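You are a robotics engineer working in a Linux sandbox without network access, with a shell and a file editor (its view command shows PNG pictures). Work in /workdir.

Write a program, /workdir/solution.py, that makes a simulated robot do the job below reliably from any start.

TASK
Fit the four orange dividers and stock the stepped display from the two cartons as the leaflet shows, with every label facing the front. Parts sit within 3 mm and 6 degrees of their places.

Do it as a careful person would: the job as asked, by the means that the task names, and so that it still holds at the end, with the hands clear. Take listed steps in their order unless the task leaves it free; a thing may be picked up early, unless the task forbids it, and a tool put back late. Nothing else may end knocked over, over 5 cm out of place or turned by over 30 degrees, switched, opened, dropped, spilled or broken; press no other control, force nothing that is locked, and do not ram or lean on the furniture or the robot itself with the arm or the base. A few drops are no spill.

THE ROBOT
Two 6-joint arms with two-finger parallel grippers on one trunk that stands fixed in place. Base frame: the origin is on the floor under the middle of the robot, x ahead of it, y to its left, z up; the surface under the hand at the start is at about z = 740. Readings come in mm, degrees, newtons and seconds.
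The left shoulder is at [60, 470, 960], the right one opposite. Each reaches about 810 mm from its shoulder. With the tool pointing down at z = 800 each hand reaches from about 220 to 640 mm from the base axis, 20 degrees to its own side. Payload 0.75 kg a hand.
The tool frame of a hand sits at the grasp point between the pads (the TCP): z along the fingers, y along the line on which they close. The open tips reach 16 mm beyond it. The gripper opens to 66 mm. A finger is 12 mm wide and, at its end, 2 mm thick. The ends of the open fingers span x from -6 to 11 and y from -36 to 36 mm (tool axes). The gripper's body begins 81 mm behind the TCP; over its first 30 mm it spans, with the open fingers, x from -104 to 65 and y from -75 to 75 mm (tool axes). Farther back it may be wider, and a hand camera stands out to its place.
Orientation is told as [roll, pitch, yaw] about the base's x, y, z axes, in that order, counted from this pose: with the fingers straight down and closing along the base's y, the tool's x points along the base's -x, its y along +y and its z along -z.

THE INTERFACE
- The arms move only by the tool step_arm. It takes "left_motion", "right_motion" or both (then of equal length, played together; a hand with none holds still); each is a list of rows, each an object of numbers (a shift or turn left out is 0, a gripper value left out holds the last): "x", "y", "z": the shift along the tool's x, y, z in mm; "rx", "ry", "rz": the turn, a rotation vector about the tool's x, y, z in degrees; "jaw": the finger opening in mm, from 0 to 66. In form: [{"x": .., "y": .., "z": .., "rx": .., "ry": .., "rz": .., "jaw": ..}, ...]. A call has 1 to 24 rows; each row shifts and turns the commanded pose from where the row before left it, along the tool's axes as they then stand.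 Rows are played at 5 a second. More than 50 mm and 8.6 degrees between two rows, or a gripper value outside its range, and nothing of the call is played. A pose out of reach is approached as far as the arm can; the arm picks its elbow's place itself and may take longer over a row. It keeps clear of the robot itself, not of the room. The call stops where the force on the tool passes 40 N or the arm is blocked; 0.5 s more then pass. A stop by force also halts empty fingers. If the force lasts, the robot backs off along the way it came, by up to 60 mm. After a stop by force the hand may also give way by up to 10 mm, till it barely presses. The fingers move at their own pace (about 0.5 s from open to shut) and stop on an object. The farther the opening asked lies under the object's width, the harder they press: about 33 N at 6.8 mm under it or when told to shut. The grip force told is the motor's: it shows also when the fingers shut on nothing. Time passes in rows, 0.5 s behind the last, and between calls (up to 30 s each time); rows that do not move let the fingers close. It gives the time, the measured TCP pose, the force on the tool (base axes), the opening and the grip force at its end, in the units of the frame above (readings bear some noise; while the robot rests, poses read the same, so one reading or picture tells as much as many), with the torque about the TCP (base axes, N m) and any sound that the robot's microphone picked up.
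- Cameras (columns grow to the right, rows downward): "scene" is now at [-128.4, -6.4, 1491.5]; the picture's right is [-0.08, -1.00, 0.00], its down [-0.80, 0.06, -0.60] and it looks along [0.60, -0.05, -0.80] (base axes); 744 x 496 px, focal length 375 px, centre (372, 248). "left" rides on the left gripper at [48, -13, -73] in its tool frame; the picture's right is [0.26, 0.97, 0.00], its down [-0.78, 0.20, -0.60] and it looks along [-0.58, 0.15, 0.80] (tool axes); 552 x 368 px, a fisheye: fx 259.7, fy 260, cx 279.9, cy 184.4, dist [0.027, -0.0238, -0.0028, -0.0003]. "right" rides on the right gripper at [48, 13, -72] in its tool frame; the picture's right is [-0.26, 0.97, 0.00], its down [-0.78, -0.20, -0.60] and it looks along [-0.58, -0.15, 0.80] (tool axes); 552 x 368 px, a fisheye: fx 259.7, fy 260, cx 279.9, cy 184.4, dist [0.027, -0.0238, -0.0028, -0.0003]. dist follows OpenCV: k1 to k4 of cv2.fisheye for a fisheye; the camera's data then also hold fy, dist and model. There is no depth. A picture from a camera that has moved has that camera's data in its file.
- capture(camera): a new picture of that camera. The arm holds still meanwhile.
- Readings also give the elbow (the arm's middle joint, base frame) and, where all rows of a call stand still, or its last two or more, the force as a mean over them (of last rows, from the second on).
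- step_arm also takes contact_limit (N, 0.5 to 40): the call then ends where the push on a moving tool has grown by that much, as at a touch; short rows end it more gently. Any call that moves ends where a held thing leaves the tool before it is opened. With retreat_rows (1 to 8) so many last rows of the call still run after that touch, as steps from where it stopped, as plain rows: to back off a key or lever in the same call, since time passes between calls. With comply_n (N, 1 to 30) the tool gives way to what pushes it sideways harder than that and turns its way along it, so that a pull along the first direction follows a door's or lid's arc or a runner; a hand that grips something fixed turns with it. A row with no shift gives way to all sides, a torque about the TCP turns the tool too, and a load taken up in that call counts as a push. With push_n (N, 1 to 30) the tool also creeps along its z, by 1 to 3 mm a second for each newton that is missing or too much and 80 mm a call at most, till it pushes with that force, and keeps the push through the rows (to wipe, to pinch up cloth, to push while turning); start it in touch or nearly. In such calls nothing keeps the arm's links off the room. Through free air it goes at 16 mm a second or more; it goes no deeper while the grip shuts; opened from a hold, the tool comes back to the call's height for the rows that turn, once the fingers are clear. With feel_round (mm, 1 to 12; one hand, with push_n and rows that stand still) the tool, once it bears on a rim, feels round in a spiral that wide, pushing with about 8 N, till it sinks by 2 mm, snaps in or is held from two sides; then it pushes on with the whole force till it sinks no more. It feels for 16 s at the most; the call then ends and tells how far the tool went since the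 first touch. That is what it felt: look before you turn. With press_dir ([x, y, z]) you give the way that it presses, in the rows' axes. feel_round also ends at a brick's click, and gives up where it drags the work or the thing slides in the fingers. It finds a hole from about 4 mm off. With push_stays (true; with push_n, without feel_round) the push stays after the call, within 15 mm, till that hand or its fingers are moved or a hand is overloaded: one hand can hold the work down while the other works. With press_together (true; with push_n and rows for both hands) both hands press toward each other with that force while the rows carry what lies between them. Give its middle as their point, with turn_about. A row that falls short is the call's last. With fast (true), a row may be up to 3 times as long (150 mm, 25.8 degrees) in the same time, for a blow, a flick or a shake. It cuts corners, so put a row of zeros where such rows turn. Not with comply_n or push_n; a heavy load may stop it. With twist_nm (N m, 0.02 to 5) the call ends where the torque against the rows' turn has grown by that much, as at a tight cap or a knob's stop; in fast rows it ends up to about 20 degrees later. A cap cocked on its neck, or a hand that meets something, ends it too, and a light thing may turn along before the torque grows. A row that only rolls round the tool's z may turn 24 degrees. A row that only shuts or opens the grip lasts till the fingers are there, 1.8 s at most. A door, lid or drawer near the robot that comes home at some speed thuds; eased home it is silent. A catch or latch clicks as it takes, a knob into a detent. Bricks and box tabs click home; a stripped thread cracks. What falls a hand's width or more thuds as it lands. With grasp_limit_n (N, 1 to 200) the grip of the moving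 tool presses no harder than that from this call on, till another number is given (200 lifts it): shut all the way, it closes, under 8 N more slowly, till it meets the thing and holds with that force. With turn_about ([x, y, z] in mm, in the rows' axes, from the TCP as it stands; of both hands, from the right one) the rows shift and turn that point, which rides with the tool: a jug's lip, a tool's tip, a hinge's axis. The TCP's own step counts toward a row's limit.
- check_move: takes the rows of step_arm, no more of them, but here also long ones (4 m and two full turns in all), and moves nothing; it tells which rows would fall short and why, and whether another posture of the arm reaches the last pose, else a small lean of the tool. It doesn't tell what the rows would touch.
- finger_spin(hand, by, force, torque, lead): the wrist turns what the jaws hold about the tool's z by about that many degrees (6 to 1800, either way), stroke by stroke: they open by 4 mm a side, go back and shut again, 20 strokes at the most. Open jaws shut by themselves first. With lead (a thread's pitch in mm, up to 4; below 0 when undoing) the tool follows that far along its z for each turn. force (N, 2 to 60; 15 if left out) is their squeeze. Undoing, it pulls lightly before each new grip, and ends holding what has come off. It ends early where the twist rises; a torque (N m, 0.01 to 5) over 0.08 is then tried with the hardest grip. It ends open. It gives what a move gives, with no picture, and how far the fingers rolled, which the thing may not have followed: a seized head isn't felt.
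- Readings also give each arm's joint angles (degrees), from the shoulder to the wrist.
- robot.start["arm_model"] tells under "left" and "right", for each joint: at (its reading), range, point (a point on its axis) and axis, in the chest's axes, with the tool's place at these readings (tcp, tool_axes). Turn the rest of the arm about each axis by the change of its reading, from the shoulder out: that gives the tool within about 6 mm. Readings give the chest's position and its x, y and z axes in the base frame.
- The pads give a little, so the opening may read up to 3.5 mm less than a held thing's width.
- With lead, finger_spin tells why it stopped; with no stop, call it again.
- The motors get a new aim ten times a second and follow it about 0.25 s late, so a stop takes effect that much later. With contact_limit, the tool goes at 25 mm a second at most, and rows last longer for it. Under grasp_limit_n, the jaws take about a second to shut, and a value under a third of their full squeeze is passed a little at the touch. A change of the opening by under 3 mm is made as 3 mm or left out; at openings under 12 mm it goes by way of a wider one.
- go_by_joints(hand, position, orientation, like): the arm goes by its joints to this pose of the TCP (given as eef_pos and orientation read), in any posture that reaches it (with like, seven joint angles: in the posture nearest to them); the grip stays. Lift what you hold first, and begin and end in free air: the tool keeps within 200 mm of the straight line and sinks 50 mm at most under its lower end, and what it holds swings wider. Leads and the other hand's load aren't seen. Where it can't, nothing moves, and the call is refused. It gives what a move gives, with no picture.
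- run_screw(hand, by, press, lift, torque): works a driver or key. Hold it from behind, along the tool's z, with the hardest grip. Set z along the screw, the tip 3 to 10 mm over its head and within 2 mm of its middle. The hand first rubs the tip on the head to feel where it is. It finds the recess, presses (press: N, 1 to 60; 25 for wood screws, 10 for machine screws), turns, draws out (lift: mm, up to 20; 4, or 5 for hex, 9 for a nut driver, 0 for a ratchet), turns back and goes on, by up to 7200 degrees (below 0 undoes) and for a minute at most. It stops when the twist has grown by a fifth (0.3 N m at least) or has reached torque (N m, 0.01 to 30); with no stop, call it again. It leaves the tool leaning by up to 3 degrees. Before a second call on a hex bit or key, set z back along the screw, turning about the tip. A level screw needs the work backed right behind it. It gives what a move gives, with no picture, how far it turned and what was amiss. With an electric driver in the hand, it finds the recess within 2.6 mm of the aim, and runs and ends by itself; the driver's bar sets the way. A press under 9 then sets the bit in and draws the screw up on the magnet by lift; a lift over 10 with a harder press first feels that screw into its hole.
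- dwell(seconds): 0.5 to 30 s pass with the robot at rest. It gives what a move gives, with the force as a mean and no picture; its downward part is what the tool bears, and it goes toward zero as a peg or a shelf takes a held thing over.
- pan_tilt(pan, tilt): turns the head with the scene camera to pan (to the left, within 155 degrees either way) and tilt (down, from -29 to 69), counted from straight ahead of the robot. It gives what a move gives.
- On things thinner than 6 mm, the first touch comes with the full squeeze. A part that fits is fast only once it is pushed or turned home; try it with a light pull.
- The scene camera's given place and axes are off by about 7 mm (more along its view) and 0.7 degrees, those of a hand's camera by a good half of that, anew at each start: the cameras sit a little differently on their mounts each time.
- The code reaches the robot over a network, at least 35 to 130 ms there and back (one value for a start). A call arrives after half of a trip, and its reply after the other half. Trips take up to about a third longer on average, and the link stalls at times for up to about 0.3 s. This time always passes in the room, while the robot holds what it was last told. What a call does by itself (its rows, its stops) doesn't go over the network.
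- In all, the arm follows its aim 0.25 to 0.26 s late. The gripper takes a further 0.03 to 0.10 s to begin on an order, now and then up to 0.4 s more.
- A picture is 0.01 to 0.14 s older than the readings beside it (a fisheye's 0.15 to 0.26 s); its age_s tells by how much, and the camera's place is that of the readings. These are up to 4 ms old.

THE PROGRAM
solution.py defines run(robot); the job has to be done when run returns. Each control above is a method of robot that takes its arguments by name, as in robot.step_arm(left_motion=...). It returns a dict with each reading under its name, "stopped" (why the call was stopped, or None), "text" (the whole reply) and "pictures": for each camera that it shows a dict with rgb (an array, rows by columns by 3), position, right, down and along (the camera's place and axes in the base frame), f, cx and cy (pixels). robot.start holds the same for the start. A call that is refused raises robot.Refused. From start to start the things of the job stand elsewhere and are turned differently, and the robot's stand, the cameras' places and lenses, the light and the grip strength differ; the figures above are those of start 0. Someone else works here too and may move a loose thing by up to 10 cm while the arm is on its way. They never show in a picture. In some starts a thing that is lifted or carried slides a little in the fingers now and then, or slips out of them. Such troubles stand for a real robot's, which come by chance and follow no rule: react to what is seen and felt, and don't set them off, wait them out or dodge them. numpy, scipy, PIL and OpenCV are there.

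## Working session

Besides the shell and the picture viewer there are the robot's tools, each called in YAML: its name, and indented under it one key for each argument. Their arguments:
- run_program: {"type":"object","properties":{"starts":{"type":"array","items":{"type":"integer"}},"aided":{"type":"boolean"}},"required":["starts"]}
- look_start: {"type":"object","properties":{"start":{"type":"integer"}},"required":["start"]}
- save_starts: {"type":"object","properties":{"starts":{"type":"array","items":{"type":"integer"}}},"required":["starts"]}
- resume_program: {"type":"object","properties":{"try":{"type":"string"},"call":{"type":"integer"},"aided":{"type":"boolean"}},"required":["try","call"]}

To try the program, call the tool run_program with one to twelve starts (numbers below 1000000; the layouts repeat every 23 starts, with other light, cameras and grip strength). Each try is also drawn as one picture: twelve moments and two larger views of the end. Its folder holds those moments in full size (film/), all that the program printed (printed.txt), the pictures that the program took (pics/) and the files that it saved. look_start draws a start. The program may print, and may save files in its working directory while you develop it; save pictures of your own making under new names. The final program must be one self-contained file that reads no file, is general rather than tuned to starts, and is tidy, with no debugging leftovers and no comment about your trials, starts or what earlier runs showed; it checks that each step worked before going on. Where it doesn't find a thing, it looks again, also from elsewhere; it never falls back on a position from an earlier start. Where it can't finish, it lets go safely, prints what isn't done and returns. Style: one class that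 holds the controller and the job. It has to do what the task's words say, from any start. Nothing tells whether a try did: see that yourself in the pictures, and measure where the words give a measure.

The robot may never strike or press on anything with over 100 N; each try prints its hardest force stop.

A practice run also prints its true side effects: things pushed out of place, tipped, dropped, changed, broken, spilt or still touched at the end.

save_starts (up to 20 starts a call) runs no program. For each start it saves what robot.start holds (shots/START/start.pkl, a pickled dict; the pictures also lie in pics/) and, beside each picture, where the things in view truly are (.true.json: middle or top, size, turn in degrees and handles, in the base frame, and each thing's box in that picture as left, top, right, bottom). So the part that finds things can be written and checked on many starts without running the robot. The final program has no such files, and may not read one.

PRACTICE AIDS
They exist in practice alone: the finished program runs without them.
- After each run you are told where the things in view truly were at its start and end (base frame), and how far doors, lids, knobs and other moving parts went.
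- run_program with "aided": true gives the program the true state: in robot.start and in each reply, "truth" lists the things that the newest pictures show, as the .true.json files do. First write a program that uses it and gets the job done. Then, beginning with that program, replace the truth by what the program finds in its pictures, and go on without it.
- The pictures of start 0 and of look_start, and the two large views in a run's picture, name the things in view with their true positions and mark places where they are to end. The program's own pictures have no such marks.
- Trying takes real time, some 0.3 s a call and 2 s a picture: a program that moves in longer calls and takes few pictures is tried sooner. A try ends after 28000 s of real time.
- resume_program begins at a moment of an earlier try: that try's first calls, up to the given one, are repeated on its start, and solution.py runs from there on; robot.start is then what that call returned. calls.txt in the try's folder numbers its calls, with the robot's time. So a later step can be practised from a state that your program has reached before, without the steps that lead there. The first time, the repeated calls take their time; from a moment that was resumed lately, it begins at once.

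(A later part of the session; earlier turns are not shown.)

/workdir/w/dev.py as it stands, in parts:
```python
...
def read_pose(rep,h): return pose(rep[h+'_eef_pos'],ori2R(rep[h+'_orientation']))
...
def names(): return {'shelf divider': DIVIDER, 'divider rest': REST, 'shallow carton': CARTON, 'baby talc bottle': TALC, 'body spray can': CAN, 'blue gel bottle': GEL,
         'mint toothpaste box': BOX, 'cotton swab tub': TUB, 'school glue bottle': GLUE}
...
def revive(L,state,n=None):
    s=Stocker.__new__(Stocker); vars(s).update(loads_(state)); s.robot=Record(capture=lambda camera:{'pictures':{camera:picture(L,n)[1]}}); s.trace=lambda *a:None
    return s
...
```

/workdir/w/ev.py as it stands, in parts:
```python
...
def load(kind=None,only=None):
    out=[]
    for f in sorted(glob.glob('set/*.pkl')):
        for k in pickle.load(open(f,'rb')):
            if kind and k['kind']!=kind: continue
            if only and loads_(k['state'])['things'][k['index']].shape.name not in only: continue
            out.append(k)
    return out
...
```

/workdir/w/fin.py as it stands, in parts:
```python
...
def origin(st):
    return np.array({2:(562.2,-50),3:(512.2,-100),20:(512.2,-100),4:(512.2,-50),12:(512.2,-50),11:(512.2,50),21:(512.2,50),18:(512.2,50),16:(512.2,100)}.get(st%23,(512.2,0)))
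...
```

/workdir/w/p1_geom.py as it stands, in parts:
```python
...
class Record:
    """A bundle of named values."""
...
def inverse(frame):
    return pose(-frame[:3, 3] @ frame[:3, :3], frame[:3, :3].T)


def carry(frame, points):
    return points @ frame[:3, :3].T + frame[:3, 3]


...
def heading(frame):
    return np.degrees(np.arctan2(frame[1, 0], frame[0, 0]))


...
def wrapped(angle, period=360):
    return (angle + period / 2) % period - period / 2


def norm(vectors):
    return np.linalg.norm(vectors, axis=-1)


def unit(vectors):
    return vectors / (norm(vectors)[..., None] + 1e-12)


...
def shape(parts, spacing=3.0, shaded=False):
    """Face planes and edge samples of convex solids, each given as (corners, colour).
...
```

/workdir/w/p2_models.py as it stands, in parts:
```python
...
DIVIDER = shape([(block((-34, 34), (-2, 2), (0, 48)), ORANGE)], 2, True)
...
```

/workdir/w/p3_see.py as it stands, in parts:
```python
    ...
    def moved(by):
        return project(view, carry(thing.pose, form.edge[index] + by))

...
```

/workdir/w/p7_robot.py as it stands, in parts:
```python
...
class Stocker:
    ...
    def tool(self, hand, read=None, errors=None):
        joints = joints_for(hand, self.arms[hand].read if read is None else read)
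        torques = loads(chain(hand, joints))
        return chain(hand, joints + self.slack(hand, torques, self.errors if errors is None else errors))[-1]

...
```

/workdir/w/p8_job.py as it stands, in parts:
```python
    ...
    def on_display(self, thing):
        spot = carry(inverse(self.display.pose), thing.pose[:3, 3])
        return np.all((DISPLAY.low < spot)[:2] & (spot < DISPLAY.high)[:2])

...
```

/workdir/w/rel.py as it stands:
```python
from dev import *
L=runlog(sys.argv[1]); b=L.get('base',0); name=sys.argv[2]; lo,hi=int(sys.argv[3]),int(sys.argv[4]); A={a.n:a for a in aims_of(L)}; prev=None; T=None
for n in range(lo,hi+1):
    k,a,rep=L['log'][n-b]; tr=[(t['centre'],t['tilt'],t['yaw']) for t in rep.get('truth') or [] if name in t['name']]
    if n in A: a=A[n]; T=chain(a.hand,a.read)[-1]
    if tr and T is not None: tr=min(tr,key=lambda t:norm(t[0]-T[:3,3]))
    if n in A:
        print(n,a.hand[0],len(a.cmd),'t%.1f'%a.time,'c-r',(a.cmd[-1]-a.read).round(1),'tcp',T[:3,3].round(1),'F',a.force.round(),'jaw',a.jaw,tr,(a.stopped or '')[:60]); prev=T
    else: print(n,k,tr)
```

```bash
cd /workdir/runs; cut -c1-170 020_start27/trace.txt | sed -n 1,75p
```

```text
#4 survey box 10 box 781 talc 8 talc 12 gel 11 can 8 can 10 toot 12 toot 14 tub 12 tub 11 glue 10 box [ 439. -146.  740.] divi 11 divi 12 divi 10 divi 2
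#57 survey box 6 box 780 talc 3 talc 3 gel 2 can 2 can 2 toot 3 toot 3 tub 2 tub 2 glue 2 box [ 434. -146.  740.] divi 4 divi 3 divi 4 divi 2
   #73 look divider True m 0.76 l 0.00 true-est [-1.1  0.3  1.6] yaw 0.5 tilt 0 z0 748 
#73 leg divider right pitch 62 az -0 [-39.36   0.    38.57] to [651. -21. 786.] True 4.6 t 244
   #76 look divider True m 0.59 l 0.00 true-est [-0.8  0.9  1.6] yaw 0.5 tilt 0 z0 748 
     reach [ 1.4 -1.3  0.3]
   #80 held jaw 3.0 first moved [-0.   0.2 -0.   0.2  0.   0.1] lean 0.3 true-est [-0.   0.9  1.6] yaw -0.2 tilt 1 z0 748
   #84 held jaw 3.0 m 0.52 l 0.00 moved [ 0.6  0.6  0.7  0.1  0.1 -0.1] lean 0.9 true-est [-0.2  3.   1.2] yaw -0.2 tilt 1 z0 846
   #86 held jaw 3.0 m 0.53 l 0.00 moved [-0.1  0.3 -0.1 -0.   0.1 -0. ] lean 0.3 true-est [0.  2.  0.9] yaw -0.1 tilt 0 z0 811
     hop [ -0.2  -1.4 -10.2] [0.1 0.5 0.1]
     hop [ -0.2  -1.9 -10.7] [ 0.2  0.4 -0. ]
     hop [ -1.1  -0.1 -11.4] [-0.2  0.5  0.3]
     seat [-0.8 -0.7 -4. ]
   #96 look divider False m 0.22 l 0.00 true-est [-2.5  2.2  5.8] yaw -0.3 tilt 12 z0 786 OFF [0.8 0.7 0.  0.1]
   #101 look divider False m 0.28 l 0.00 true-est [-1.9  6.7  4.8] yaw 4.7 tilt 12 z0 786 OFF [0.8 0.7 0.  0.1]
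   #105 look divider False m 0.21 l 0.00 true-est [-4.4  0.   4.9] yaw -0.3 tilt 12 z0 786 OFF [0.8 0.7 0.  0.1]
Looking again: the divider is not where it was.
#108 survey box 6 box 779 talc 3 talc 3 gel 2 can 2 can 1 toot 3 toot 3 tub 2 tub 2 glue 3 box [ 432. -145.  740.] divi 4 divi 3 divi 4 divi 3
   #124 look divider False m 0.24 l 0.00 true-est [-2.6  3.   5.3] yaw 0.9 tilt 12 z0 786 OFF [-0.4 -0.8 -0.2 -0.8]
   #129 look divider False m 0.29 l 0.00 true-est [-0.5  2.7  6.1] yaw -0.1 tilt 12 z0 786 OFF [-0.4 -0.8 -0.2 -0.8]
   #133 look divider False m 0.24 l 0.00 true-est [-0.2  3.7  6.1] yaw 1.3 tilt 12 z0 786 OFF [-0.4 -0.8 -0.2 -0.8]
Looking again: the divider is not where it was.
#136 survey box 5 box 779 talc 4 talc 3 gel 2 can 2 can 2 toot 3 toot 3 tub 2 tub 1 glue 3 box [ 434. -145.  740.] divi 2 divi 3 divi 3 divi 3
   #152 look divider False m 0.23 l 0.00 true-est [-0.5  3.1  5.8] yaw 0.8 tilt 12 z0 786 OFF [-1.7  0.3 -0.2  1.4]
   #157 look divider False m 0.29 l 0.00 true-est [-2.6  3.3  5.3] yaw 0.4 tilt 12 z0 786 OFF [-1.7  0.3 -0.2  1.4]
   #161 look divider False m 0.27 l 0.00 true-est [-2.4  2.7  5.6] yaw -0.5 tilt 12 z0 786 OFF [-1.7  0.3 -0.2  1.4]
Looking again: the divider is not where it was.
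#164 survey box 4 box 779 talc 3 talc 3 gel 2 can 2 can 3 toot 4 toot 3 tub 2 tub 1 glue 2 box [ 433. -145.  740.] divi 3 divi 3 divi 2 divi 3
   #180 look divider False m 0.23 l 0.00 true-est [-2.2  3.2  4.9] yaw 0.2 tilt 12 z0 786 OFF [-1.5 -0.7 -0.2 -0.7]
   #185 look divider False m 0.41 l 0.00 true-est [1.6 6.3 6.2] yaw 8.3 tilt 12 z0 786 OFF [-1.5 -0.7 -0.2 -0.7]
   #189 look divider False m 0.27 l 0.00 true-est [-2.   3.6  5.8] yaw 0.2 tilt 12 z0 786 OFF [-1.5 -0.7 -0.2 -0.7]
Looking again: the divider is not where it was.
#192 survey box 3 box 781 talc 3 talc 4 gel 2 can 2 can 2 toot 2 toot 3 tub 2 tub 1 glue 2 box [ 434. -145.  740.] divi 2 divi 3 divi 2 divi 3
   #208 look divider False m 0.21 l 0.00 true-est [-2.4  1.8  5.1] yaw -1.6 tilt 12 z0 786 OFF [-1.2  0.5 -0.2  1.5]
   #213 look divider False m 0.27 l 0.00 true-est [0.8 1.8 6.1] yaw -1.4 tilt 12 z0 786 OFF [-1.2  0.5 -0.2  1.5]
   #217 look divider False m 0.27 l 0.00 true-est [-2.4  2.1  5.9] yaw -1.7 tilt 12 z0 786 OFF [-1.2  0.5 -0.2  1.5]
Looking again: the divider is not where it was.
#220 survey box 6 box 780 talc 4 talc 3 gel 2 can 2 can 1 toot 4 toot 3 tub 2 tub 1 glue 2 box [ 433. -144.  740.] divi 5 divi 3 divi 3 divi 2
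   #236 look divider True m 0.72 l 0.00 true-est [-1.8  2.1  0.9] yaw 0.9 tilt 0 z0 748 
#236 leg divider right pitch 24 az -0 [-5.69  0.   44.79] to [ 651. -179.  786.] True 0.4 t 808
   #239 look divider True m 0.66 l 0.00 true-est [-2.3  1.5  1.7] yaw 0.9 tilt 0 z0 748 
     reach [ 1.9 -1.8  1.2]
     reach [-0.9  0.   0.7]
   #244 held jaw 3.0 first moved [-0.   0.3 -0.  -0.1  0.   0.2] lean 0.5 true-est [-1.4  0.7  1.7] yaw 1.1 tilt 1 z0 748
   #247 held jaw 3.0 m 0.57 l 0.00 moved [ 0.2  1.3  0.   0.4  0.1 -0.2] lean 0.2 true-est [0.2 2.4 1. ] yaw 0.8 tilt 0 z0 850
   #249 held jaw 3.0 m 0.57 l 0.00 moved [-0.3 -0.1  0.2 -0.  -0.  -0.2] lean 0.4 true-est [-0.4  1.9  1.4] yaw 0.0 tilt 1 z0 814
     hop [ 0.2 -0.7 -8.6] [-0.  -0.2  0.1]
     seat [-0.7 -1.8 -8.4]
     hop [-0.7 -0.9 -9.2] [-0.2  0.2  0.2]
     seat [-1.5 -2.2 -8.6]
     hop [ 0.4  0.7 -3.4] [-0.1 -0.1  0.2]
     seat [-0.4 -0.1  1.5]
   #261 look divider True m 0.76 l 0.00 true-est [-2.1  1.6  1.6] yaw -0.2 tilt 0 z0 786 OFF [ 0.5 -0.  -1.7  0.4]
   #263 look divider True m 0.68 l 0.00 true-est [-1.7  1.6  0.5] yaw -0.0 tilt 0 z0 748 
#263 leg divider right pitch 35 az -0 [-8.03  0.   43.47] to [563. -20. 752.] True 1.1 t 869
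   #266 look divider True m 0.63 l 0.00 true-est [-2.5  1.   1.1] yaw 0.2 tilt 0 z0 748 
     reach [ 1.  -2.7  1.4]
     reach [ 0.3  0.3 -0.5]
   #271 held jaw 3.0 first moved [-0.   0.2  0.   0.2 -0.   0.4] lean 0.5 true-est [-0.7  0.8  1.1] yaw 0.6 tilt 0 z0 748
   #275 held jaw 3.0 m 0.46 l 0.00 moved [-0.1  0.3  0.2  0.   0.1  0. ] lean 0.3 true-est [-0.9  2.3  0.8] yaw 0.6 tilt 1 z0 817
   #277 held jaw 3.0 m 0.44 l 0.00 moved [ 0.1  0.2 -0.1  0.1 -0.1  0. ] lean 0.5 true-est [-0.9  1.7  0.8] yaw 0.3 tilt 1 z0 781
     hop [ 0.1 -1.  -9.3] [-0.   0.1 -0.1]
     seat [-0.3 -2.2 -8.3]
     hop [ 1.6  0.8 -3.7] [-0.1 -0.3  0.1]
     seat [ 0.8 -0.2  0.9]
   #288 look divider True m 0.71 l 0.00 true-est [-2.3  1.6  1.5] yaw -0.6 tilt 0 z0 752 OFF [-0.2 -0.1 -1.6  0.8]
   #291 look divider True m 0.66 l 0.00 true-est [0.4 1.3 1.3] yaw 0.1 tilt 0 z0 748 
#291 leg divider right pitch 12 az -0 [-2.91  0.   45.69] to [ 563. -179.  752.] True 0.5 t 925
   #294 look divider True m 0.63 l 0.00 true-est [-1.3  1.6  1.5] yaw -0.2 tilt 0 z0 748 
     reach [-1.4  1.6 -2. ]
     reach [ 0.4  0.3 -0.3]
   #299 held jaw 3.0 first moved [-0.   0.1  0.   0.  -0.   0.2] lean 2.0 true-est [-1.3  1.3  1.5] yaw -0.0 tilt 2 z0 748
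   #302 held jaw 3.0 m 0.44 l 0.00 moved [ 0.1  0.9 -0.2 -0.   0.1  0. ] lean 0.7 true-est [-0.1  1.3  1.4] yaw 0.2 tilt 0 z0 816
   #304 held jaw 3.0 m 0.44 l 0.00 moved [ 0.4  0.4 -0.6  0.1  0.1 -0. ] lean 0.2 true-est [-0.1  1.7  1.1] yaw 0.1 tilt 0 z0 779
     hop [ 0.9 -0.1 -5.5] [ 0.2 -0.3  0.2]
```

```bash
cd /workdir/w; export OMP_NUM_THREADS=1 OPENBLAS_NUM_THREADS=1; cat > relst.py <<'E'
# movement of things at release
from dev import *
rows=[]
for d in sorted(sum([glob.glob('../runs/%s*'%a) for a in sys.argv[1:]],[])):
    L=pickle.load(open(d+'/log.pkl','rb')); b=L['base']; K=L['looks']
    for k,m in zip(K,K[1:]):
        if k['kind']=='held' and m['kind']=='look' and m['index']==k['index'] and m['n']-k['n']<8:
            s=revive(L,k['state']); t=s.things[k['index']]; h=k['hand']
            if t.shape is DIVIDER or not s.on_display(Record(pose=k['after'])): continue
            T0=s.tool(h); rep=L['log'][k['n']+1-b]; 
            if 'jaw' not in rep[1].get(h+'_motion',[{}])[0]: continue
            T1=s.tool(h,read_pose(rep[2],h)); foot=inverse(T0)@k['after']; dt=(T1@foot-T0@foot)[:3,3]
            mv=(m['after']-k['after'])[:3,3]; y=unit(T0[:3,1]*[1,1,0]); x=np.cross(y,Z); x*=np.sign(x@T0[:3,2]+1e-6); R=np.array([x,y]).T
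            tilt=k['after'][:2,2]@R[:2]*57.3
            print(d[-7:],k['n'],t.shape.name[:4].ljust(4),h[0],'pitch %2.0f'%np.degrees(np.arccos(-T0[2,2])),'drop %4.1f'%-mv[2],'tilt',tilt.round(1),'moved(f,s)',(mv@R).round(1),'tool',np.r_[dt@R,dt[2]].round(1),'jaw',s.arms[h].jaw,rep[1][h+'_motion'][0]['jaw'],'yaw %.1f'%wrapped(heading(m['after'])-heading(k['after']),180))
E
python3 relst.py 020 | sort -k3,3 -s
```

```text
start27 378 can  r pitch 45 drop  1.5 tilt [-0.1  0.2] moved(f,s) [0.4 0.8] tool [-0.2  0.  -0.4] jaw 47.8 66.0 yaw -1.7
start27 434 can  r pitch 35 drop  0.6 tilt [-0.2  0.1] moved(f,s) [-0.8  0.4] tool [-0.  -0.2 -0.3] jaw 47.5 66.0 yaw -4.6
start27 456 can  r pitch 35 drop  0.1 tilt [ 0.  -0.2] moved(f,s) [ 0.1 -0. ] tool [ -5.6   0.1 -10.7] jaw 47.5 66.0 yaw -0.2
start32 229 can  r pitch 61 drop  2.7 tilt [-0.3 -0.2] moved(f,s) [ 2.2 -0. ] tool [ 0.   0.9 -0.3] jaw 47.3 66.0 yaw -0.2
start32 246 can  r pitch 60 drop  0.6 tilt [0.  0.2] moved(f,s) [ 0.7 -0. ] tool [-0.3 -0.1 -0.7] jaw 46.9 66.0 yaw 2.2
start32 273 can  r pitch 45 drop  0.6 tilt [-0.1 -0.1] moved(f,s) [0.1 1.5] tool [ 0.1  0.1 -0.5] jaw 47.3 66.0 yaw -0.7
start43 295 can  r pitch 36 drop  2.2 tilt [-0.3 -0.3] moved(f,s) [ 0.9 -0.7] tool [ 0.8 -0.3 -0.4] jaw 47.5 66.0 yaw -0.5
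start43 314 can  r pitch 35 drop  0.5 tilt [-0.4  0. ] moved(f,s) [ 0.6 -0.3] tool [-0.3 -0.5 -1.9] jaw 47.8 66.0 yaw -0.4
start43 345 can  r pitch 24 drop  2.2 tilt [0.3 0.2] moved(f,s) [-0.1  1.1] tool [-0.3 -0.  -0.8] jaw 47.5 66.0 yaw 1.9
start24 385 gel  r pitch 35 drop  0.2 tilt [0.1 0. ] moved(f,s) [0.3 0.3] tool [ 0.1 -0.  -0.2] jaw 49.7 66.0 yaw -0.8
start27 488 gel  r pitch 24 drop  0.9 tilt [ 0.2 -0.2] moved(f,s) [ 0.  -0.4] tool [ 0.4 -1.  -0.1] jaw 28.4 54.0 yaw -1.6
start32 329 gel  r pitch 35 drop  3.1 tilt [0.1 0.4] moved(f,s) [0.6 2.3] tool [2.  0.4 0.6] jaw 50.3 66.0 yaw -0.1
start32 349 gel  r pitch 35 drop  1.3 tilt [-0.3 -0.1] moved(f,s) [0.6 0.3] tool [-0.  -0.  -0.4] jaw 50.3 66.0 yaw -0.6
start43 368 gel  r pitch 24 drop  0.4 tilt [0.3 0.1] moved(f,s) [-0.1  0.4] tool [ 0.  -0.  -0.1] jaw 28.2 54.0 yaw -1.2
start24 621 glue r pitch 24 drop  1.0 tilt [ 0.2 -0.1] moved(f,s) [-0.3  0.6] tool [ 0.7  0.2 -0.3] jaw 16.9 43.0 yaw 0.5
start27 651 glue r pitch 24 drop  1.4 tilt [ 0.2 -0.1] moved(f,s) [-0.5 -1.6] tool [ 0.7 -0.9 -1.2] jaw 16.7 43.0 yaw 0.2
start27 673 glue r pitch 24 drop  1.8 tilt [-0.  -0.2] moved(f,s) [ 0.5 -0.1] tool [ 0.1  0.2 -0.3] jaw 16.8 43.0 yaw 0.5
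start32 612 glue r pitch 24 drop  1.5 tilt [0.2 0.1] moved(f,s) [-0.   0.1] tool [-0.6 -0.5 -1.7] jaw 16.7 43.0 yaw -0.5
start43 630 glue r pitch 24 drop  0.8 tilt [ 0.2 -0.1] moved(f,s) [-0.9  1.7] tool [ 0.1  0.2 -0.3] jaw 17.0 43.0 yaw 1.4
start43 645 glue r pitch 24 drop  1.2 tilt [ 0.4 -0.1] moved(f,s) [-0.3  0.9] tool [ 0.2 -0.2 -0.3] jaw 17.0 43.0 yaw 0.7
start24 414 talc l pitch 35 drop  2.5 tilt [-0.2  0.2] moved(f,s) [ 1.2 -0. ] tool [0.8 1.2 0.1] jaw 42.8 66.0 yaw -0.7
start27 334 talc l pitch 53 drop  2.0 tilt [0.2 0.2] moved(f,s) [ 0.1 -1. ] tool [0.8 0.4 1.4] jaw 42.2 66.0 yaw -0.2
start27 402 talc l pitch 53 drop  3.1 tilt [-0.2 -0.1] moved(f,s) [-0.6 -1. ] tool [0.9 0.  1. ] jaw 40.9 66.0 yaw 0.6
start32 305 talc l pitch 45 drop  1.0 tilt [-0.4 -0.1] moved(f,s) [ 0.9 -0. ] tool [ 0.6 -0.3  1.4] jaw 42.2 66.0 yaw 0.5
start43 216 talc r pitch 53 drop  0.5 tilt [ 0.3 -0.1] moved(f,s) [2.3 0.3] tool [1.2 0.7 0.6] jaw 42.2 66.0 yaw 0.7
start43 238 talc r pitch 52 drop  1.3 tilt [ 0.2 -0.1] moved(f,s) [ 0.7 -0.1] tool [1.4 0.9 0.5] jaw 42.2 66.0 yaw 0.4
start43 262 talc l pitch 45 drop  2.0 tilt [0.3 0.2] moved(f,s) [1.4 0.8] tool [ 1.3 -0.  -2.7] jaw 42.5 66.0 yaw -0.4
start24 445 toot l pitch 15 drop  3.3 tilt [-0.1  0.5] moved(f,s) [-1.8 -1. ] tool [ 0.8 -0.1 -0.7] jaw 42.5 56.0 yaw -0.0
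start24 461 toot l pitch 15 drop  3.4 tilt [-0.4 -0.2] moved(f,s) [0.2 0.5] tool [-0.3  0.2 -0.1] jaw 42.1 56.0 yaw -0.1
start24 484 toot l pitch 14 drop  3.6 tilt [-0.1 -0.1] moved(f,s) [ 0.5 -0.7] tool [ 0.1 -0.3 -1.1] jaw 42.1 66.0 yaw -0.1
start27 517 toot l pitch 18 drop  3.7 tilt [0.1 0. ] moved(f,s) [-1.1 -0.8] tool [-0.6 -0.4 -0. ] jaw 42.1 56.0 yaw -0.0
start27 547 toot l pitch 27 drop  2.4 tilt [-0.1 -3. ] moved(f,s) [-0.6 -1. ] tool [-0.4 -0.4 -0.7] jaw 40.6 66.0 yaw -0.1
start32 433 toot l pitch 14 drop  0.8 tilt [ 0.7 -0. ] moved(f,s) [-1.7 -1.8] tool [-0.5  0.4 -0.2] jaw 42.2 56.0 yaw -0.3
start32 451 toot l pitch 15 drop  2.0 tilt [-0.  -0.1] moved(f,s) [0.2 0.5] tool [-0.5 -0.6 -1.8] jaw 42.2 56.0 yaw -0.3
start32 478 toot l pitch 24 drop  3.9 tilt [-0.1 -0. ] moved(f,s) [-0.1  1.3] tool [-0.7 -0.4 -1.8] jaw 39.1 54.0 yaw 0.5
start32 495 toot l pitch 28 drop  3.0 tilt [-0.  -0.2] moved(f,s) [-1.2  0.1] tool [ 0.5 -0.9 -0.5] jaw 42.2 66.0 yaw 0.0
start43 394 toot l pitch 25 drop  1.1 tilt [-0.5 -0.2] moved(f,s) [-2.7  2. ] tool [0.2 0.2 0.2] jaw 40.0 56.0 yaw 0.1
start43 412 toot l pitch 27 drop  1.3 tilt [-0.1 -0.3] moved(f,s) [-0.3  1.1] tool [0.1 0.2 0.1] jaw 40.5 52.0 yaw -0.8
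start43 458 toot l pitch 24 drop  2.1 tilt [ 0.1 -0.1] moved(f,s) [-5.4  3.2] tool [-0.1 -0.1  1.5] jaw 39.5 66.0 yaw 0.5
start43 477 toot l pitch 24 drop  1.6 tilt [0.9 0.6] moved(f,s) [ 0. -0.] tool [-0.3 -0.2 -2.9] jaw 40.0 66.0 yaw -0.0
start43 506 toot l pitch 27 drop  3.0 tilt [-0.1 -0.2] moved(f,s) [-1.   0.7] tool [-0.2 -0.3 -0.3] jaw 40.5 66.0 yaw -0.9
start24 513 tub  r pitch 35 drop  2.5 tilt [ 0.2 -0.1] moved(f,s) [-1.1 -1.2] tool [-0.4 -0.3 -0.8] jaw 54.0 66.0 yaw -0.3
start24 529 tub  r pitch 35 drop  2.3 tilt [ 0.2 -0.1] moved(f,s) [-1.2  0.3] tool [ 0.8 -0.9 -0.6] jaw 54.0 66.0 yaw 0.3
start24 559 tub  r pitch 25 drop  3.6 tilt [-0. -0.] moved(f,s) [ 2.8 -0.9] tool [-0.4 -0.8 -1.5] jaw 54.0 66.0 yaw -0.1
start24 574 tub  r pitch 24 drop  1.7 tilt [-0.1  0.3] moved(f,s) [-0.4 -2.1] tool [-1.3  0.3 -2.7] jaw 54.0 66.0 yaw 0.5
start24 592 tub  r pitch 24 drop  0.7 tilt [ 0.1 -0.1] moved(f,s) [-0.1 -0.2] tool [-0.5  0.  -0.8] jaw 54.0 66.0 yaw -0.3
start27 572 tub  r pitch 24 drop  0.8 tilt [-0.1 -0.1] moved(f,s) [0.5 0.1] tool [-0.7 -0.4  0.5] jaw 53.6 66.0 yaw 0.5
start27 599 tub  r pitch 24 drop  1.7 tilt [ 0.1 -0.1] moved(f,s) [-0.  -0.1] tool [ 0.  -0.4 -0.4] jaw 53.8 66.0 yaw -3.2
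start27 619 tub  r pitch 24 drop  1.5 tilt [ 0.2 -0. ] moved(f,s) [0.1 1.4] tool [ 0.6  1.2 -0.3] jaw 54.0 66.0 yaw -1.0
start32 529 tub  r pitch 35 drop  2.1 tilt [-0.1  0.1] moved(f,s) [ 1.3 -2.4] tool [-2.1 -0.4 -3.4] jaw 53.7 66.0 yaw 0.7
start32 545 tub  r pitch 35 drop  2.6 tilt [-0. -0.] moved(f,s) [0.5 1. ] tool [ 0.7  0.  -0.3] jaw 54.1 66.0 yaw 0.1
start32 569 tub  r pitch 24 drop  2.6 tilt [0.  0.3] moved(f,s) [-3.4 -2.1] tool [-0.3  0.  -0.9] jaw 53.7 66.0 yaw -0.2
start32 586 tub  r pitch 24 drop  1.6 tilt [0.1 0.1] moved(f,s) [-0.6 -0.6] tool [-0.4  0.5 -1. ] jaw 54.1 66.0 yaw -0.9
start43 539 tub  r pitch 24 drop  2.5 tilt [ 0.1 -0.2] moved(f,s) [-2.2 -0.7] tool [ 0.6 -0.9 -0.7] jaw 54.0 66.0 yaw 0.1
start43 556 tub  r pitch 24 drop  2.3 tilt [-0.  -0.1] moved(f,s) [ 0.7 -0.9] tool [-0.6 -0.1 -1. ] jaw 54.0 66.0 yaw 0.2
start43 583 tub  r pitch 24 drop  1.5 tilt [0.2 0.1] moved(f,s) [-1.3 -1.5] tool [-0.1 -0.5 -1.2] jaw 54.0 66.0 yaw -0.4
start43 602 tub  r pitch 24 drop  1.1 tilt [0.3 0. ] moved(f,s) [0.6 0.9] tool [ 0.  -0.6 -1.1] jaw 54.0 66.0 yaw -0.5
```

```bash
cd /workdir/w; export OMP_NUM_THREADS=1 OPENBLAS_NUM_THREADS=1; cat > lookst.py <<'E'
# error of looks at things on the display, relative to the display
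from fin import *
from collections import defaultdict
R=defaultdict(list)
for d in sorted(sum([glob.glob('../runs/%s*'%a) for a in sys.argv[1:]],[])):
    L=pickle.load(open(d+'/log.pkl','rb')); b=L['base']; st=int(d.split('start')[1])
    for k in L['looks']:
        if k['kind']!='look': continue
        s=revive(L,k['state']); t=s.things[k['index']]
        if not s.on_display(Record(pose=k['after'])) or np.allclose(t.pose,k['after']): continue
        est=carry(inverse(s.display.pose)@k['after'],Z*t.shape.high[2]/2); tr=[x for x in L['log'][k['n']-b][2].get('truth') or [] if names().get(x['name']) is t.shape]
        if not tr: continue
        x=min(tr,key=lambda x:norm(x['centre']-np.r_[origin(st),740]-est)); e=x['centre']-np.r_[origin(st),740]-est
        pitch=np.degrees(np.arccos(-s.tool(k['hand'])[2,2]))
        R[t.shape.name].append([*e,wrapped(x['yaw']+90-heading(inverse(s.display.pose)@k['after']),180),st,k['n'],pitch,k['hand']=='left'])
for n,v in R.items():
    v=np.array(v); print(n.ljust(11),len(v),'mean',v[:,:4].mean(0),'std',v[:,:4].std(0),'max',norm(v[:,:2]).max().round(1), 'by start',[(int(a),v[v[:,4]==a,:2].mean(0).round(1).tolist()) for a in np.unique(v[:,4])])
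E
python3 lookst.py 020
```

```text
divider     38 mean [-0.21  0.1   1.64 -0.18] std [0.5  0.45 0.43 0.53] max 1.5 by start [(24, [0.1, 0.1]), (27, [-0.4, -0.3]), (32, [-0.5, 0.2]), (43, [0.1, 0.2])]
gel         11 mean [ 0.74  0.59  0.91 -0.58] std [0.24 0.7  0.13 0.29] max 1.9 by start [(24, [0.4, 0.3]), (27, [0.7, -0.0]), (32, [0.8, 1.2]), (43, [1.0, -0.2])]
talc        15 mean [ 1.02  0.35  2.07 -0.17] std [0.26 0.4  0.09 0.43] max 1.7 by start [(24, [1.1, 0.3]), (27, [1.0, 0.4]), (32, [0.6, 0.0]), (43, [1.2, 0.5])]
toothpaste  25 mean [0.42 0.48 1.24 0.1 ] std [0.26 0.65 0.37 0.26] max 2.0 by start [(24, [0.2, -0.1]), (27, [0.7, 0.1]), (32, [0.4, 0.5]), (43, [0.5, 0.9])]
tub         34 mean [0.33 0.08 1.65 0.37] std [0.28 0.35 0.11 0.35] max 0.9 by start [(24, [0.4, -0.0]), (27, [0.2, 0.0]), (32, [0.2, 0.4]), (43, [0.5, -0.1])]
glue        13 mean [ 0.17 -0.39  0.56  0.14] std [0.15 0.25 0.05 0.5 ] max 0.9 by start [(24, [0.3, -0.5]), (27, [0.2, -0.6]), (32, [0.1, -0.2]), (43, [0.1, -0.4])]
can         20 mean [0.69 0.18 1.21 0.64] std [0.2  0.34 0.12 0.69] max 1.5 by start [(27, [0.7, -0.1]), (32, [0.7, 0.5]), (43, [0.7, 0.0])]
```

```bash
cd /workdir/w; export OMP_NUM_THREADS=1 OPENBLAS_NUM_THREADS=1; awk '/#434 held/,/#461/' ../runs/020_start27/trace.txt | cut -c1-170 | head -30; python3 rel.py 020_start27 can 446 459 | cut -c1-200; awk '/#44[0-9] held/,/#465/' ../runs/020_start43/trace.txt | cut -c1-170 | head -24;  python3 rel.py 020_start43 tooth 452 464 | cut -c1-200
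```

```text
   #434 held jaw 47.5 m 0.56 l 0.32 moved [-0.3  0.1 -0.1 -0.1 -0.2  0.1] lean 0.2 true-est [-2.   1.9  0.4] yaw -3.7 tilt 0 z0 786
     miss [-0.5  0.6 -0.6]
   #438 look can True m 0.48 l 0.84 true-est [-1.2  1.8  1. ] yaw 0.8 tilt 0 z0 786 OFF [-0.5 -0.5  0.  -4.6]
#438 leg can right pitch 35 az 30 [ 0.  0. 88.] to [ 651. -137.  785.] True 0.4 t 1226
   #440 look can True m 0.46 l 0.85 true-est [-1.2  2.   1.1] yaw 0.8 tilt 0 z0 786 OFF [-0.3 -0.7 -0.1 -4.6]
     reach [-0.7  0.3 -0. ]
   #444 held jaw 47.5 first moved [-0.   0.6  0.  -0.3 -0.   0.2] lean 0.3 true-est [-1.3  2.1  1.1] yaw 0.8 tilt 0 z0 786
     hop [-3.  -0.8 -3.2] [-0.4  0.5  0. ]
     hop [-2.3 -0.4 -2.8] [-0.1  0.4 -0.3]
     hop [-1.6  0.2 -2.7] [-0.3  0.3  0.3]
     hop [-0.7  0.7 -2.7] [-0.   0.   0.1]
     hop [-1.4  0.4 -2.6] [-0.1  0.2  0.1]
     hop [-2.5 -0.3 -2.5] [-0.1  0.6  0.1]
     hop [ 0.3 -0.2 -1.9] [ 0.  -0.1 -0.1]
     hop [-0.3 -1.3 -2. ] [-0.2  0.1 -0.3]
     hop [-1.1 -0.8 -1.9] [-0.2  0.3  0.5]
     hop [-0.3 -1.3 -1.7] [-0.2  0.2 -0.1]
   #456 held jaw 47.5 m 0.67 l 0.95 moved [ 2.4  0.   2.8 -0.6  0.3 -0.7] lean 0.2 true-est [-1.4  2.4  1. ] yaw 1.3 tilt 0 z0 786
     miss [ 0.5 -1.  -0.1]
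   #460 look can True m 0.47 l 0.84 true-est [-1.2  2.3  1.1] yaw 1.5 tilt 0 z0 786 OFF [-0.4  1.1 -0.1  0.7]
   #463 look gel True m 0.59 l 0.83 true-est [-0.7  3.1  1. ] yaw -0.1 tilt 0 z0 744 
#463 leg gel right pitch 24 az 10 [ -2.4   -0.42 133.48] to [ 650. -224.  785.] True 0.4 t 1273
   #466 look gel True m 0.53 l 0.75 true-est [-0.1  2.6  1.3] yaw -1.0 tilt 0 z0 744 
     reach [ 1.  -0.4 -0.9]
   #470 held jaw 28.4 first moved [-0.   0.1 -0.   0.  -0.  -0. ] lean 0.1 true-est [0.5 2.6 1.3] yaw -1.0 tilt 0 z0 744
   #474 held jaw 28.4 m 0.62 l 0.65 moved [ 0.1  0.7  0.4 -0.1  0.1 -0.2] lean 1.2 true-est [-1.1  1.9  1.4] yaw -1.4 tilt 1 z0 834
     hop [ 0.7 -0.2 -0.3] [ 0.1 -0.2  0. ]
     hop [ 0.2 -0.2  1.8] [-0.1 -0.2 -0.2]
     hop [0.7 3.1 1.3] [ 0.3 -0.   0.2]
     hop [-2.  -1.  -4.5] [-0.3  0.3  0.1]
446 r 6 t1225.3 c-r [-0.1  0.6  0.2 -0.3 -0.   0.3] tcp [ 652.6 -136.2  880.5] F [3. 1. 8.] jaw 47.6 ([651.0, -135.0, 850.0], 0, -89.0) 
447 r 6 t1227.2 c-r [-0.   0.9 -0.3 -0.2  0.3  0. ] tcp [ 651.9 -137.   880.3] F [-5. -2.  5.] jaw 47.5 ([650.0, -136.0, 850.0], 0, -90.0) 
448 r 5 t1228.8 c-r [ 0.   0.8  0.1 -0.2 -0.3 -0.1] tcp [ 651.5 -137.1  880.3] F [-0. -1.  6.] jaw 47.5 ([650.0, -136.0, 850.0], 0, -89.0) 
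449 r 5 t1230.5 c-r [ 0.1  0.8  0.2 -0.2 -0.2 -0.1] tcp [ 652.  -136.9  880.2] F [-1. -0.  7.] jaw 47.5 ([650.0, -136.0, 850.0], 0, -89.0) 
450 r 6 t1232.3 c-r [ 0.1  1.  -0.1  0.1  0.4 -0.2] tcp [ 652.4 -136.3  880.1] F [-3. -3.  8.] jaw 47.5 ([651.0, -135.0, 850.0], 0, -89.0) 
451 r 6 t1234.2 c-r [ 0.1  0.9  0.3  0.1 -0.3 -0.1] tcp [ 650.7 -136.1  879.5] F [-4. -3.  8.] jaw 47.5 ([649.0, -135.0, 850.0], 0, -89.0) 
452 r 6 t1236.0 c-r [ 0.1  1.   0.2 -0.4 -0.   0.4] tcp [ 651.  -135.5  879.7] F [-1. -1.  9.] jaw 47.5 ([649.0, -134.0, 850.0], 0, -88.0) 
453 r 6 t1237.9 c-r [ 0.   1.   0.1 -0.   0.2 -0.4] tcp [ 651.5 -135.9  879.5] F [ 2.  1. 11.] jaw 47.5 ([650.0, -134.0, 850.0], 0, -89.0) 
454 r 6 t1239.8 c-r [-0.   1.1  0.2 -0.   0.1 -0.3] tcp [ 650.9 -135.4  879.4] F [ 2.  0. 11.] jaw 47.5 ([649.0, -134.0, 850.0], 0, -88.0) 
455 r 1 t1240.6 c-r [-0.   1.1  0.2 -0.   0.1 -0.3] tcp [ 650.9 -135.4  879.4] F [ 1.  1. 10.] jaw 47.5 ([649.0, -134.0, 850.0], 0, -88.0) 
456 capture ([649.0, -134.0, 850.0], 0, -88.0)
457 r 3 t1243.6 c-r [-0.   0.6 -0.6 -0.   0.1 -0.3] tcp [ 647.6 -137.1  868.6] F [-4. -3.  0.] jaw 65.5 ([649.0, -134.0, 850.0], 0, -88.0) 
458 r 11 t1246.5 c-r [-0.  -1.3 -0.1  0.  -0.2 -0.2] tcp [ 622.4 -151.   912.1] F [ 9.  4. -1.] jaw 65.5 ([649.0, -134.0, 850.0], 0, -88.0) 
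459 r 13 t1250.0 c-r [-0.3  0.6 -1.  -0.2  0.5 -0.2] tcp [ 580.9 -168.1  910.1] F [-7. -4. -1.] jaw 65.5 ([649.0, -134.0, 850.0], 0, -88.0) 
   #445 held jaw 43.0 first moved [-0.  -1.  -0.   0.4 -0.   0.2] lean 0.2 true-est [-3.8 -0.4  0.6] yaw -0.3 tilt 0 z0 740
   #450 held jaw 40.0 m 0.45 l 0.67 moved [ 0.  -1.2  6.5 -0.7 -4.1  1.6] lean 4.7 true-est [-1.8  8.9  4.2] yaw 0.6 tilt 9 z0 826
     hop [-1.5  0.6 -0.6] [ 0.2  0.5 -0.4]
     hop [0.4 2.1 0.7] [0.4 0.1 0.1]
     hop [1.1 0.5 3.7] [-0.2 -0.3  0.2]
     hop [-2.7  1.6 -5.5] [ 0.4  0.6 -0. ]
     hop [-0.2 -0.2  0.3] [-0.   0.1  0.3]
   #458 held jaw 39.5 m 0.57 l 0.63 moved [ 0.  -0.   0.2  0.2 -0.1  0.4] lean 0.1 true-est [-1.9  7.9  4.3] yaw 0.1 tilt 9 z0 789
     miss [-0.2 -0.2 -1.4]
   #462 look toothpaste True m 0.76 l 0.94 true-est [-3.   3.4 -1.6] yaw 0.6 tilt 0 z0 785 OFF [ 3.3  5.6 -0.7 -0.3]
#462 leg toothpaste left pitch 28 az -96 [-4.4  0.  36. ] to [565.  21. 787.] True 1.1 t 1081
   #464 look toothpaste True m 0.80 l 0.95 true-est [-3.3  4.5 -1.1] yaw 0.4 tilt 0 z0 785 OFF [ 3.5  4.6 -1.2 -0.1]
     reach [-1.   1.1 -0.5]
   #468 held jaw 42.8 first moved [-0.1 -0.3 -0.  -0.5 -0.   0.4] lean 0.8 true-est [-3.8  4.5 -1. ] yaw 0.6 tilt 1 z0 785
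     hop [-1.4  1.  -0.6] [0.3 0.4 0. ]
     hop [0.1 0.2 0.1] [ 0.  -0.1 -0.1]
   #472 held jaw 39.8 m 0.48 l 0.60 moved [-0.8 -2.1 12.6  0.4 -3.7  1.1] lean 3.4 true-est [-3.3 11.3 10.3] yaw 1.2 tilt 8 z0 785
     miss [-0.5  8.2  9.5]
     hop [-3.2  1.8 -5. ] [0.1 0.3 0.2]
     hop [2.4 0.2 4.7] [ 0.  -0.2 -0.1]
     hop [ 0.6 -0.4  1.3] [-0.1  0.  -0.1]
   #477 held jaw 40.0 m 0.48 l 0.76 moved [-0.1 -0.2 -1.2  0.6  0.8 -0.2] lean 1.1 true-est [-3.3 10.1 10.1] yaw 1.0 tilt 9 z0 792
     miss [ 1.6 -1.3 -1.6]
   #481 look toothpaste False m 0.75 l 0.66 true-est [-3.   7.6 -2. ] yaw 0.9 tilt 0 z0 785 OFF [-1.6  1.3  0.   0.3]
452 l 6 t991.8 c-r [ 0.   0.8 -0.6  0.1  0.3  0.4] tcp [560.7  21.4 826.4] F [ 0. -0.  2.] jaw 40.0 ([564.0, 29.0, 812.0], 9, -89.0) 
453 l 6 t993.6 c-r [ 0.1  0.6 -0.3  0.2  0.2  0.3] tcp [559.1  20.1 825.1] F [ 0. -0.  1.] jaw 40.0 ([562.0, 27.0, 810.0], 9, -90.0) 
454 l 6 t995.9 c-r [ 0.2 -0.3  0.7  0.5 -0.7  0.1] tcp [558.7  21.4 822.2] F [-9.  8.  1.] jaw 39.5 ([562.0, 28.0, 807.0], 9, -91.0) 
455 l 8 t998.1 c-r [ 0.1 -0.7  0.9  0.5 -0.4  0.1] tcp [561.9  20.6 831.3] F [-0.  0.  0.] jaw 39.5 ([565.0, 27.0, 816.0], 10, -91.0) 
456 l 5 t999.7 c-r [ 0.1 -0.4  0.2  0.5 -0.1 -0.3] tcp [559.7  22.2 825.5] F [ 2. -2.  0.] jaw 39.5 ([563.0, 29.0, 811.0], 9, -91.0) 
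457 l 1 t1000.5 c-r [ 0.1 -0.4  0.2  0.5 -0.1 -0.3] tcp [559.7  22.2 825.4] F [ 3. -3.  0.] jaw 39.5 ([563.0, 29.0, 810.0], 9, -91.0) 
458 capture ([563.0, 29.0, 810.0], 9, -91.0)
459 l 3 t1003.9 c-r [ 0.1 -0.4  0.6  0.5 -0.6  0.1] tcp [559.8  22.3 826.9] F [-7.  6. -0.] jaw 65.5 ([565.0, 30.0, 802.0], 0, -90.0) 
460 l 10 t1006.5 c-r [ 0.2 -1.6  0.5  0.2 -0.1  0.5] tcp [549.6  39.6 871.6] F [10. -8. -1.] jaw 65.5 ([565.0, 30.0, 802.0], 0, -90.0) 
461 l 18 t1011.3 c-r [ 0.  -0.8  0.2  0.7 -0.5 -0.1] tcp [489.8  35.2 869.7] F [-2.  2. -2.] jaw 65.5 ([565.0, 30.0, 802.0], 0, -90.0) 
462 capture ([565.0, 30.0, 802.0], 0, -90.0)
463 l 20 t1018.6 c-r [ 0.  -1.2  0.1  0.6 -0.4 -0.1] tcp [549.8  49.6 860.2] F [10. -7. -2.] jaw 65.5 ([565.0, 30.0, 802.0], 0, -90.0) 
464 capture ([565.0, 30.0, 802.0], 0, -90.0)
```

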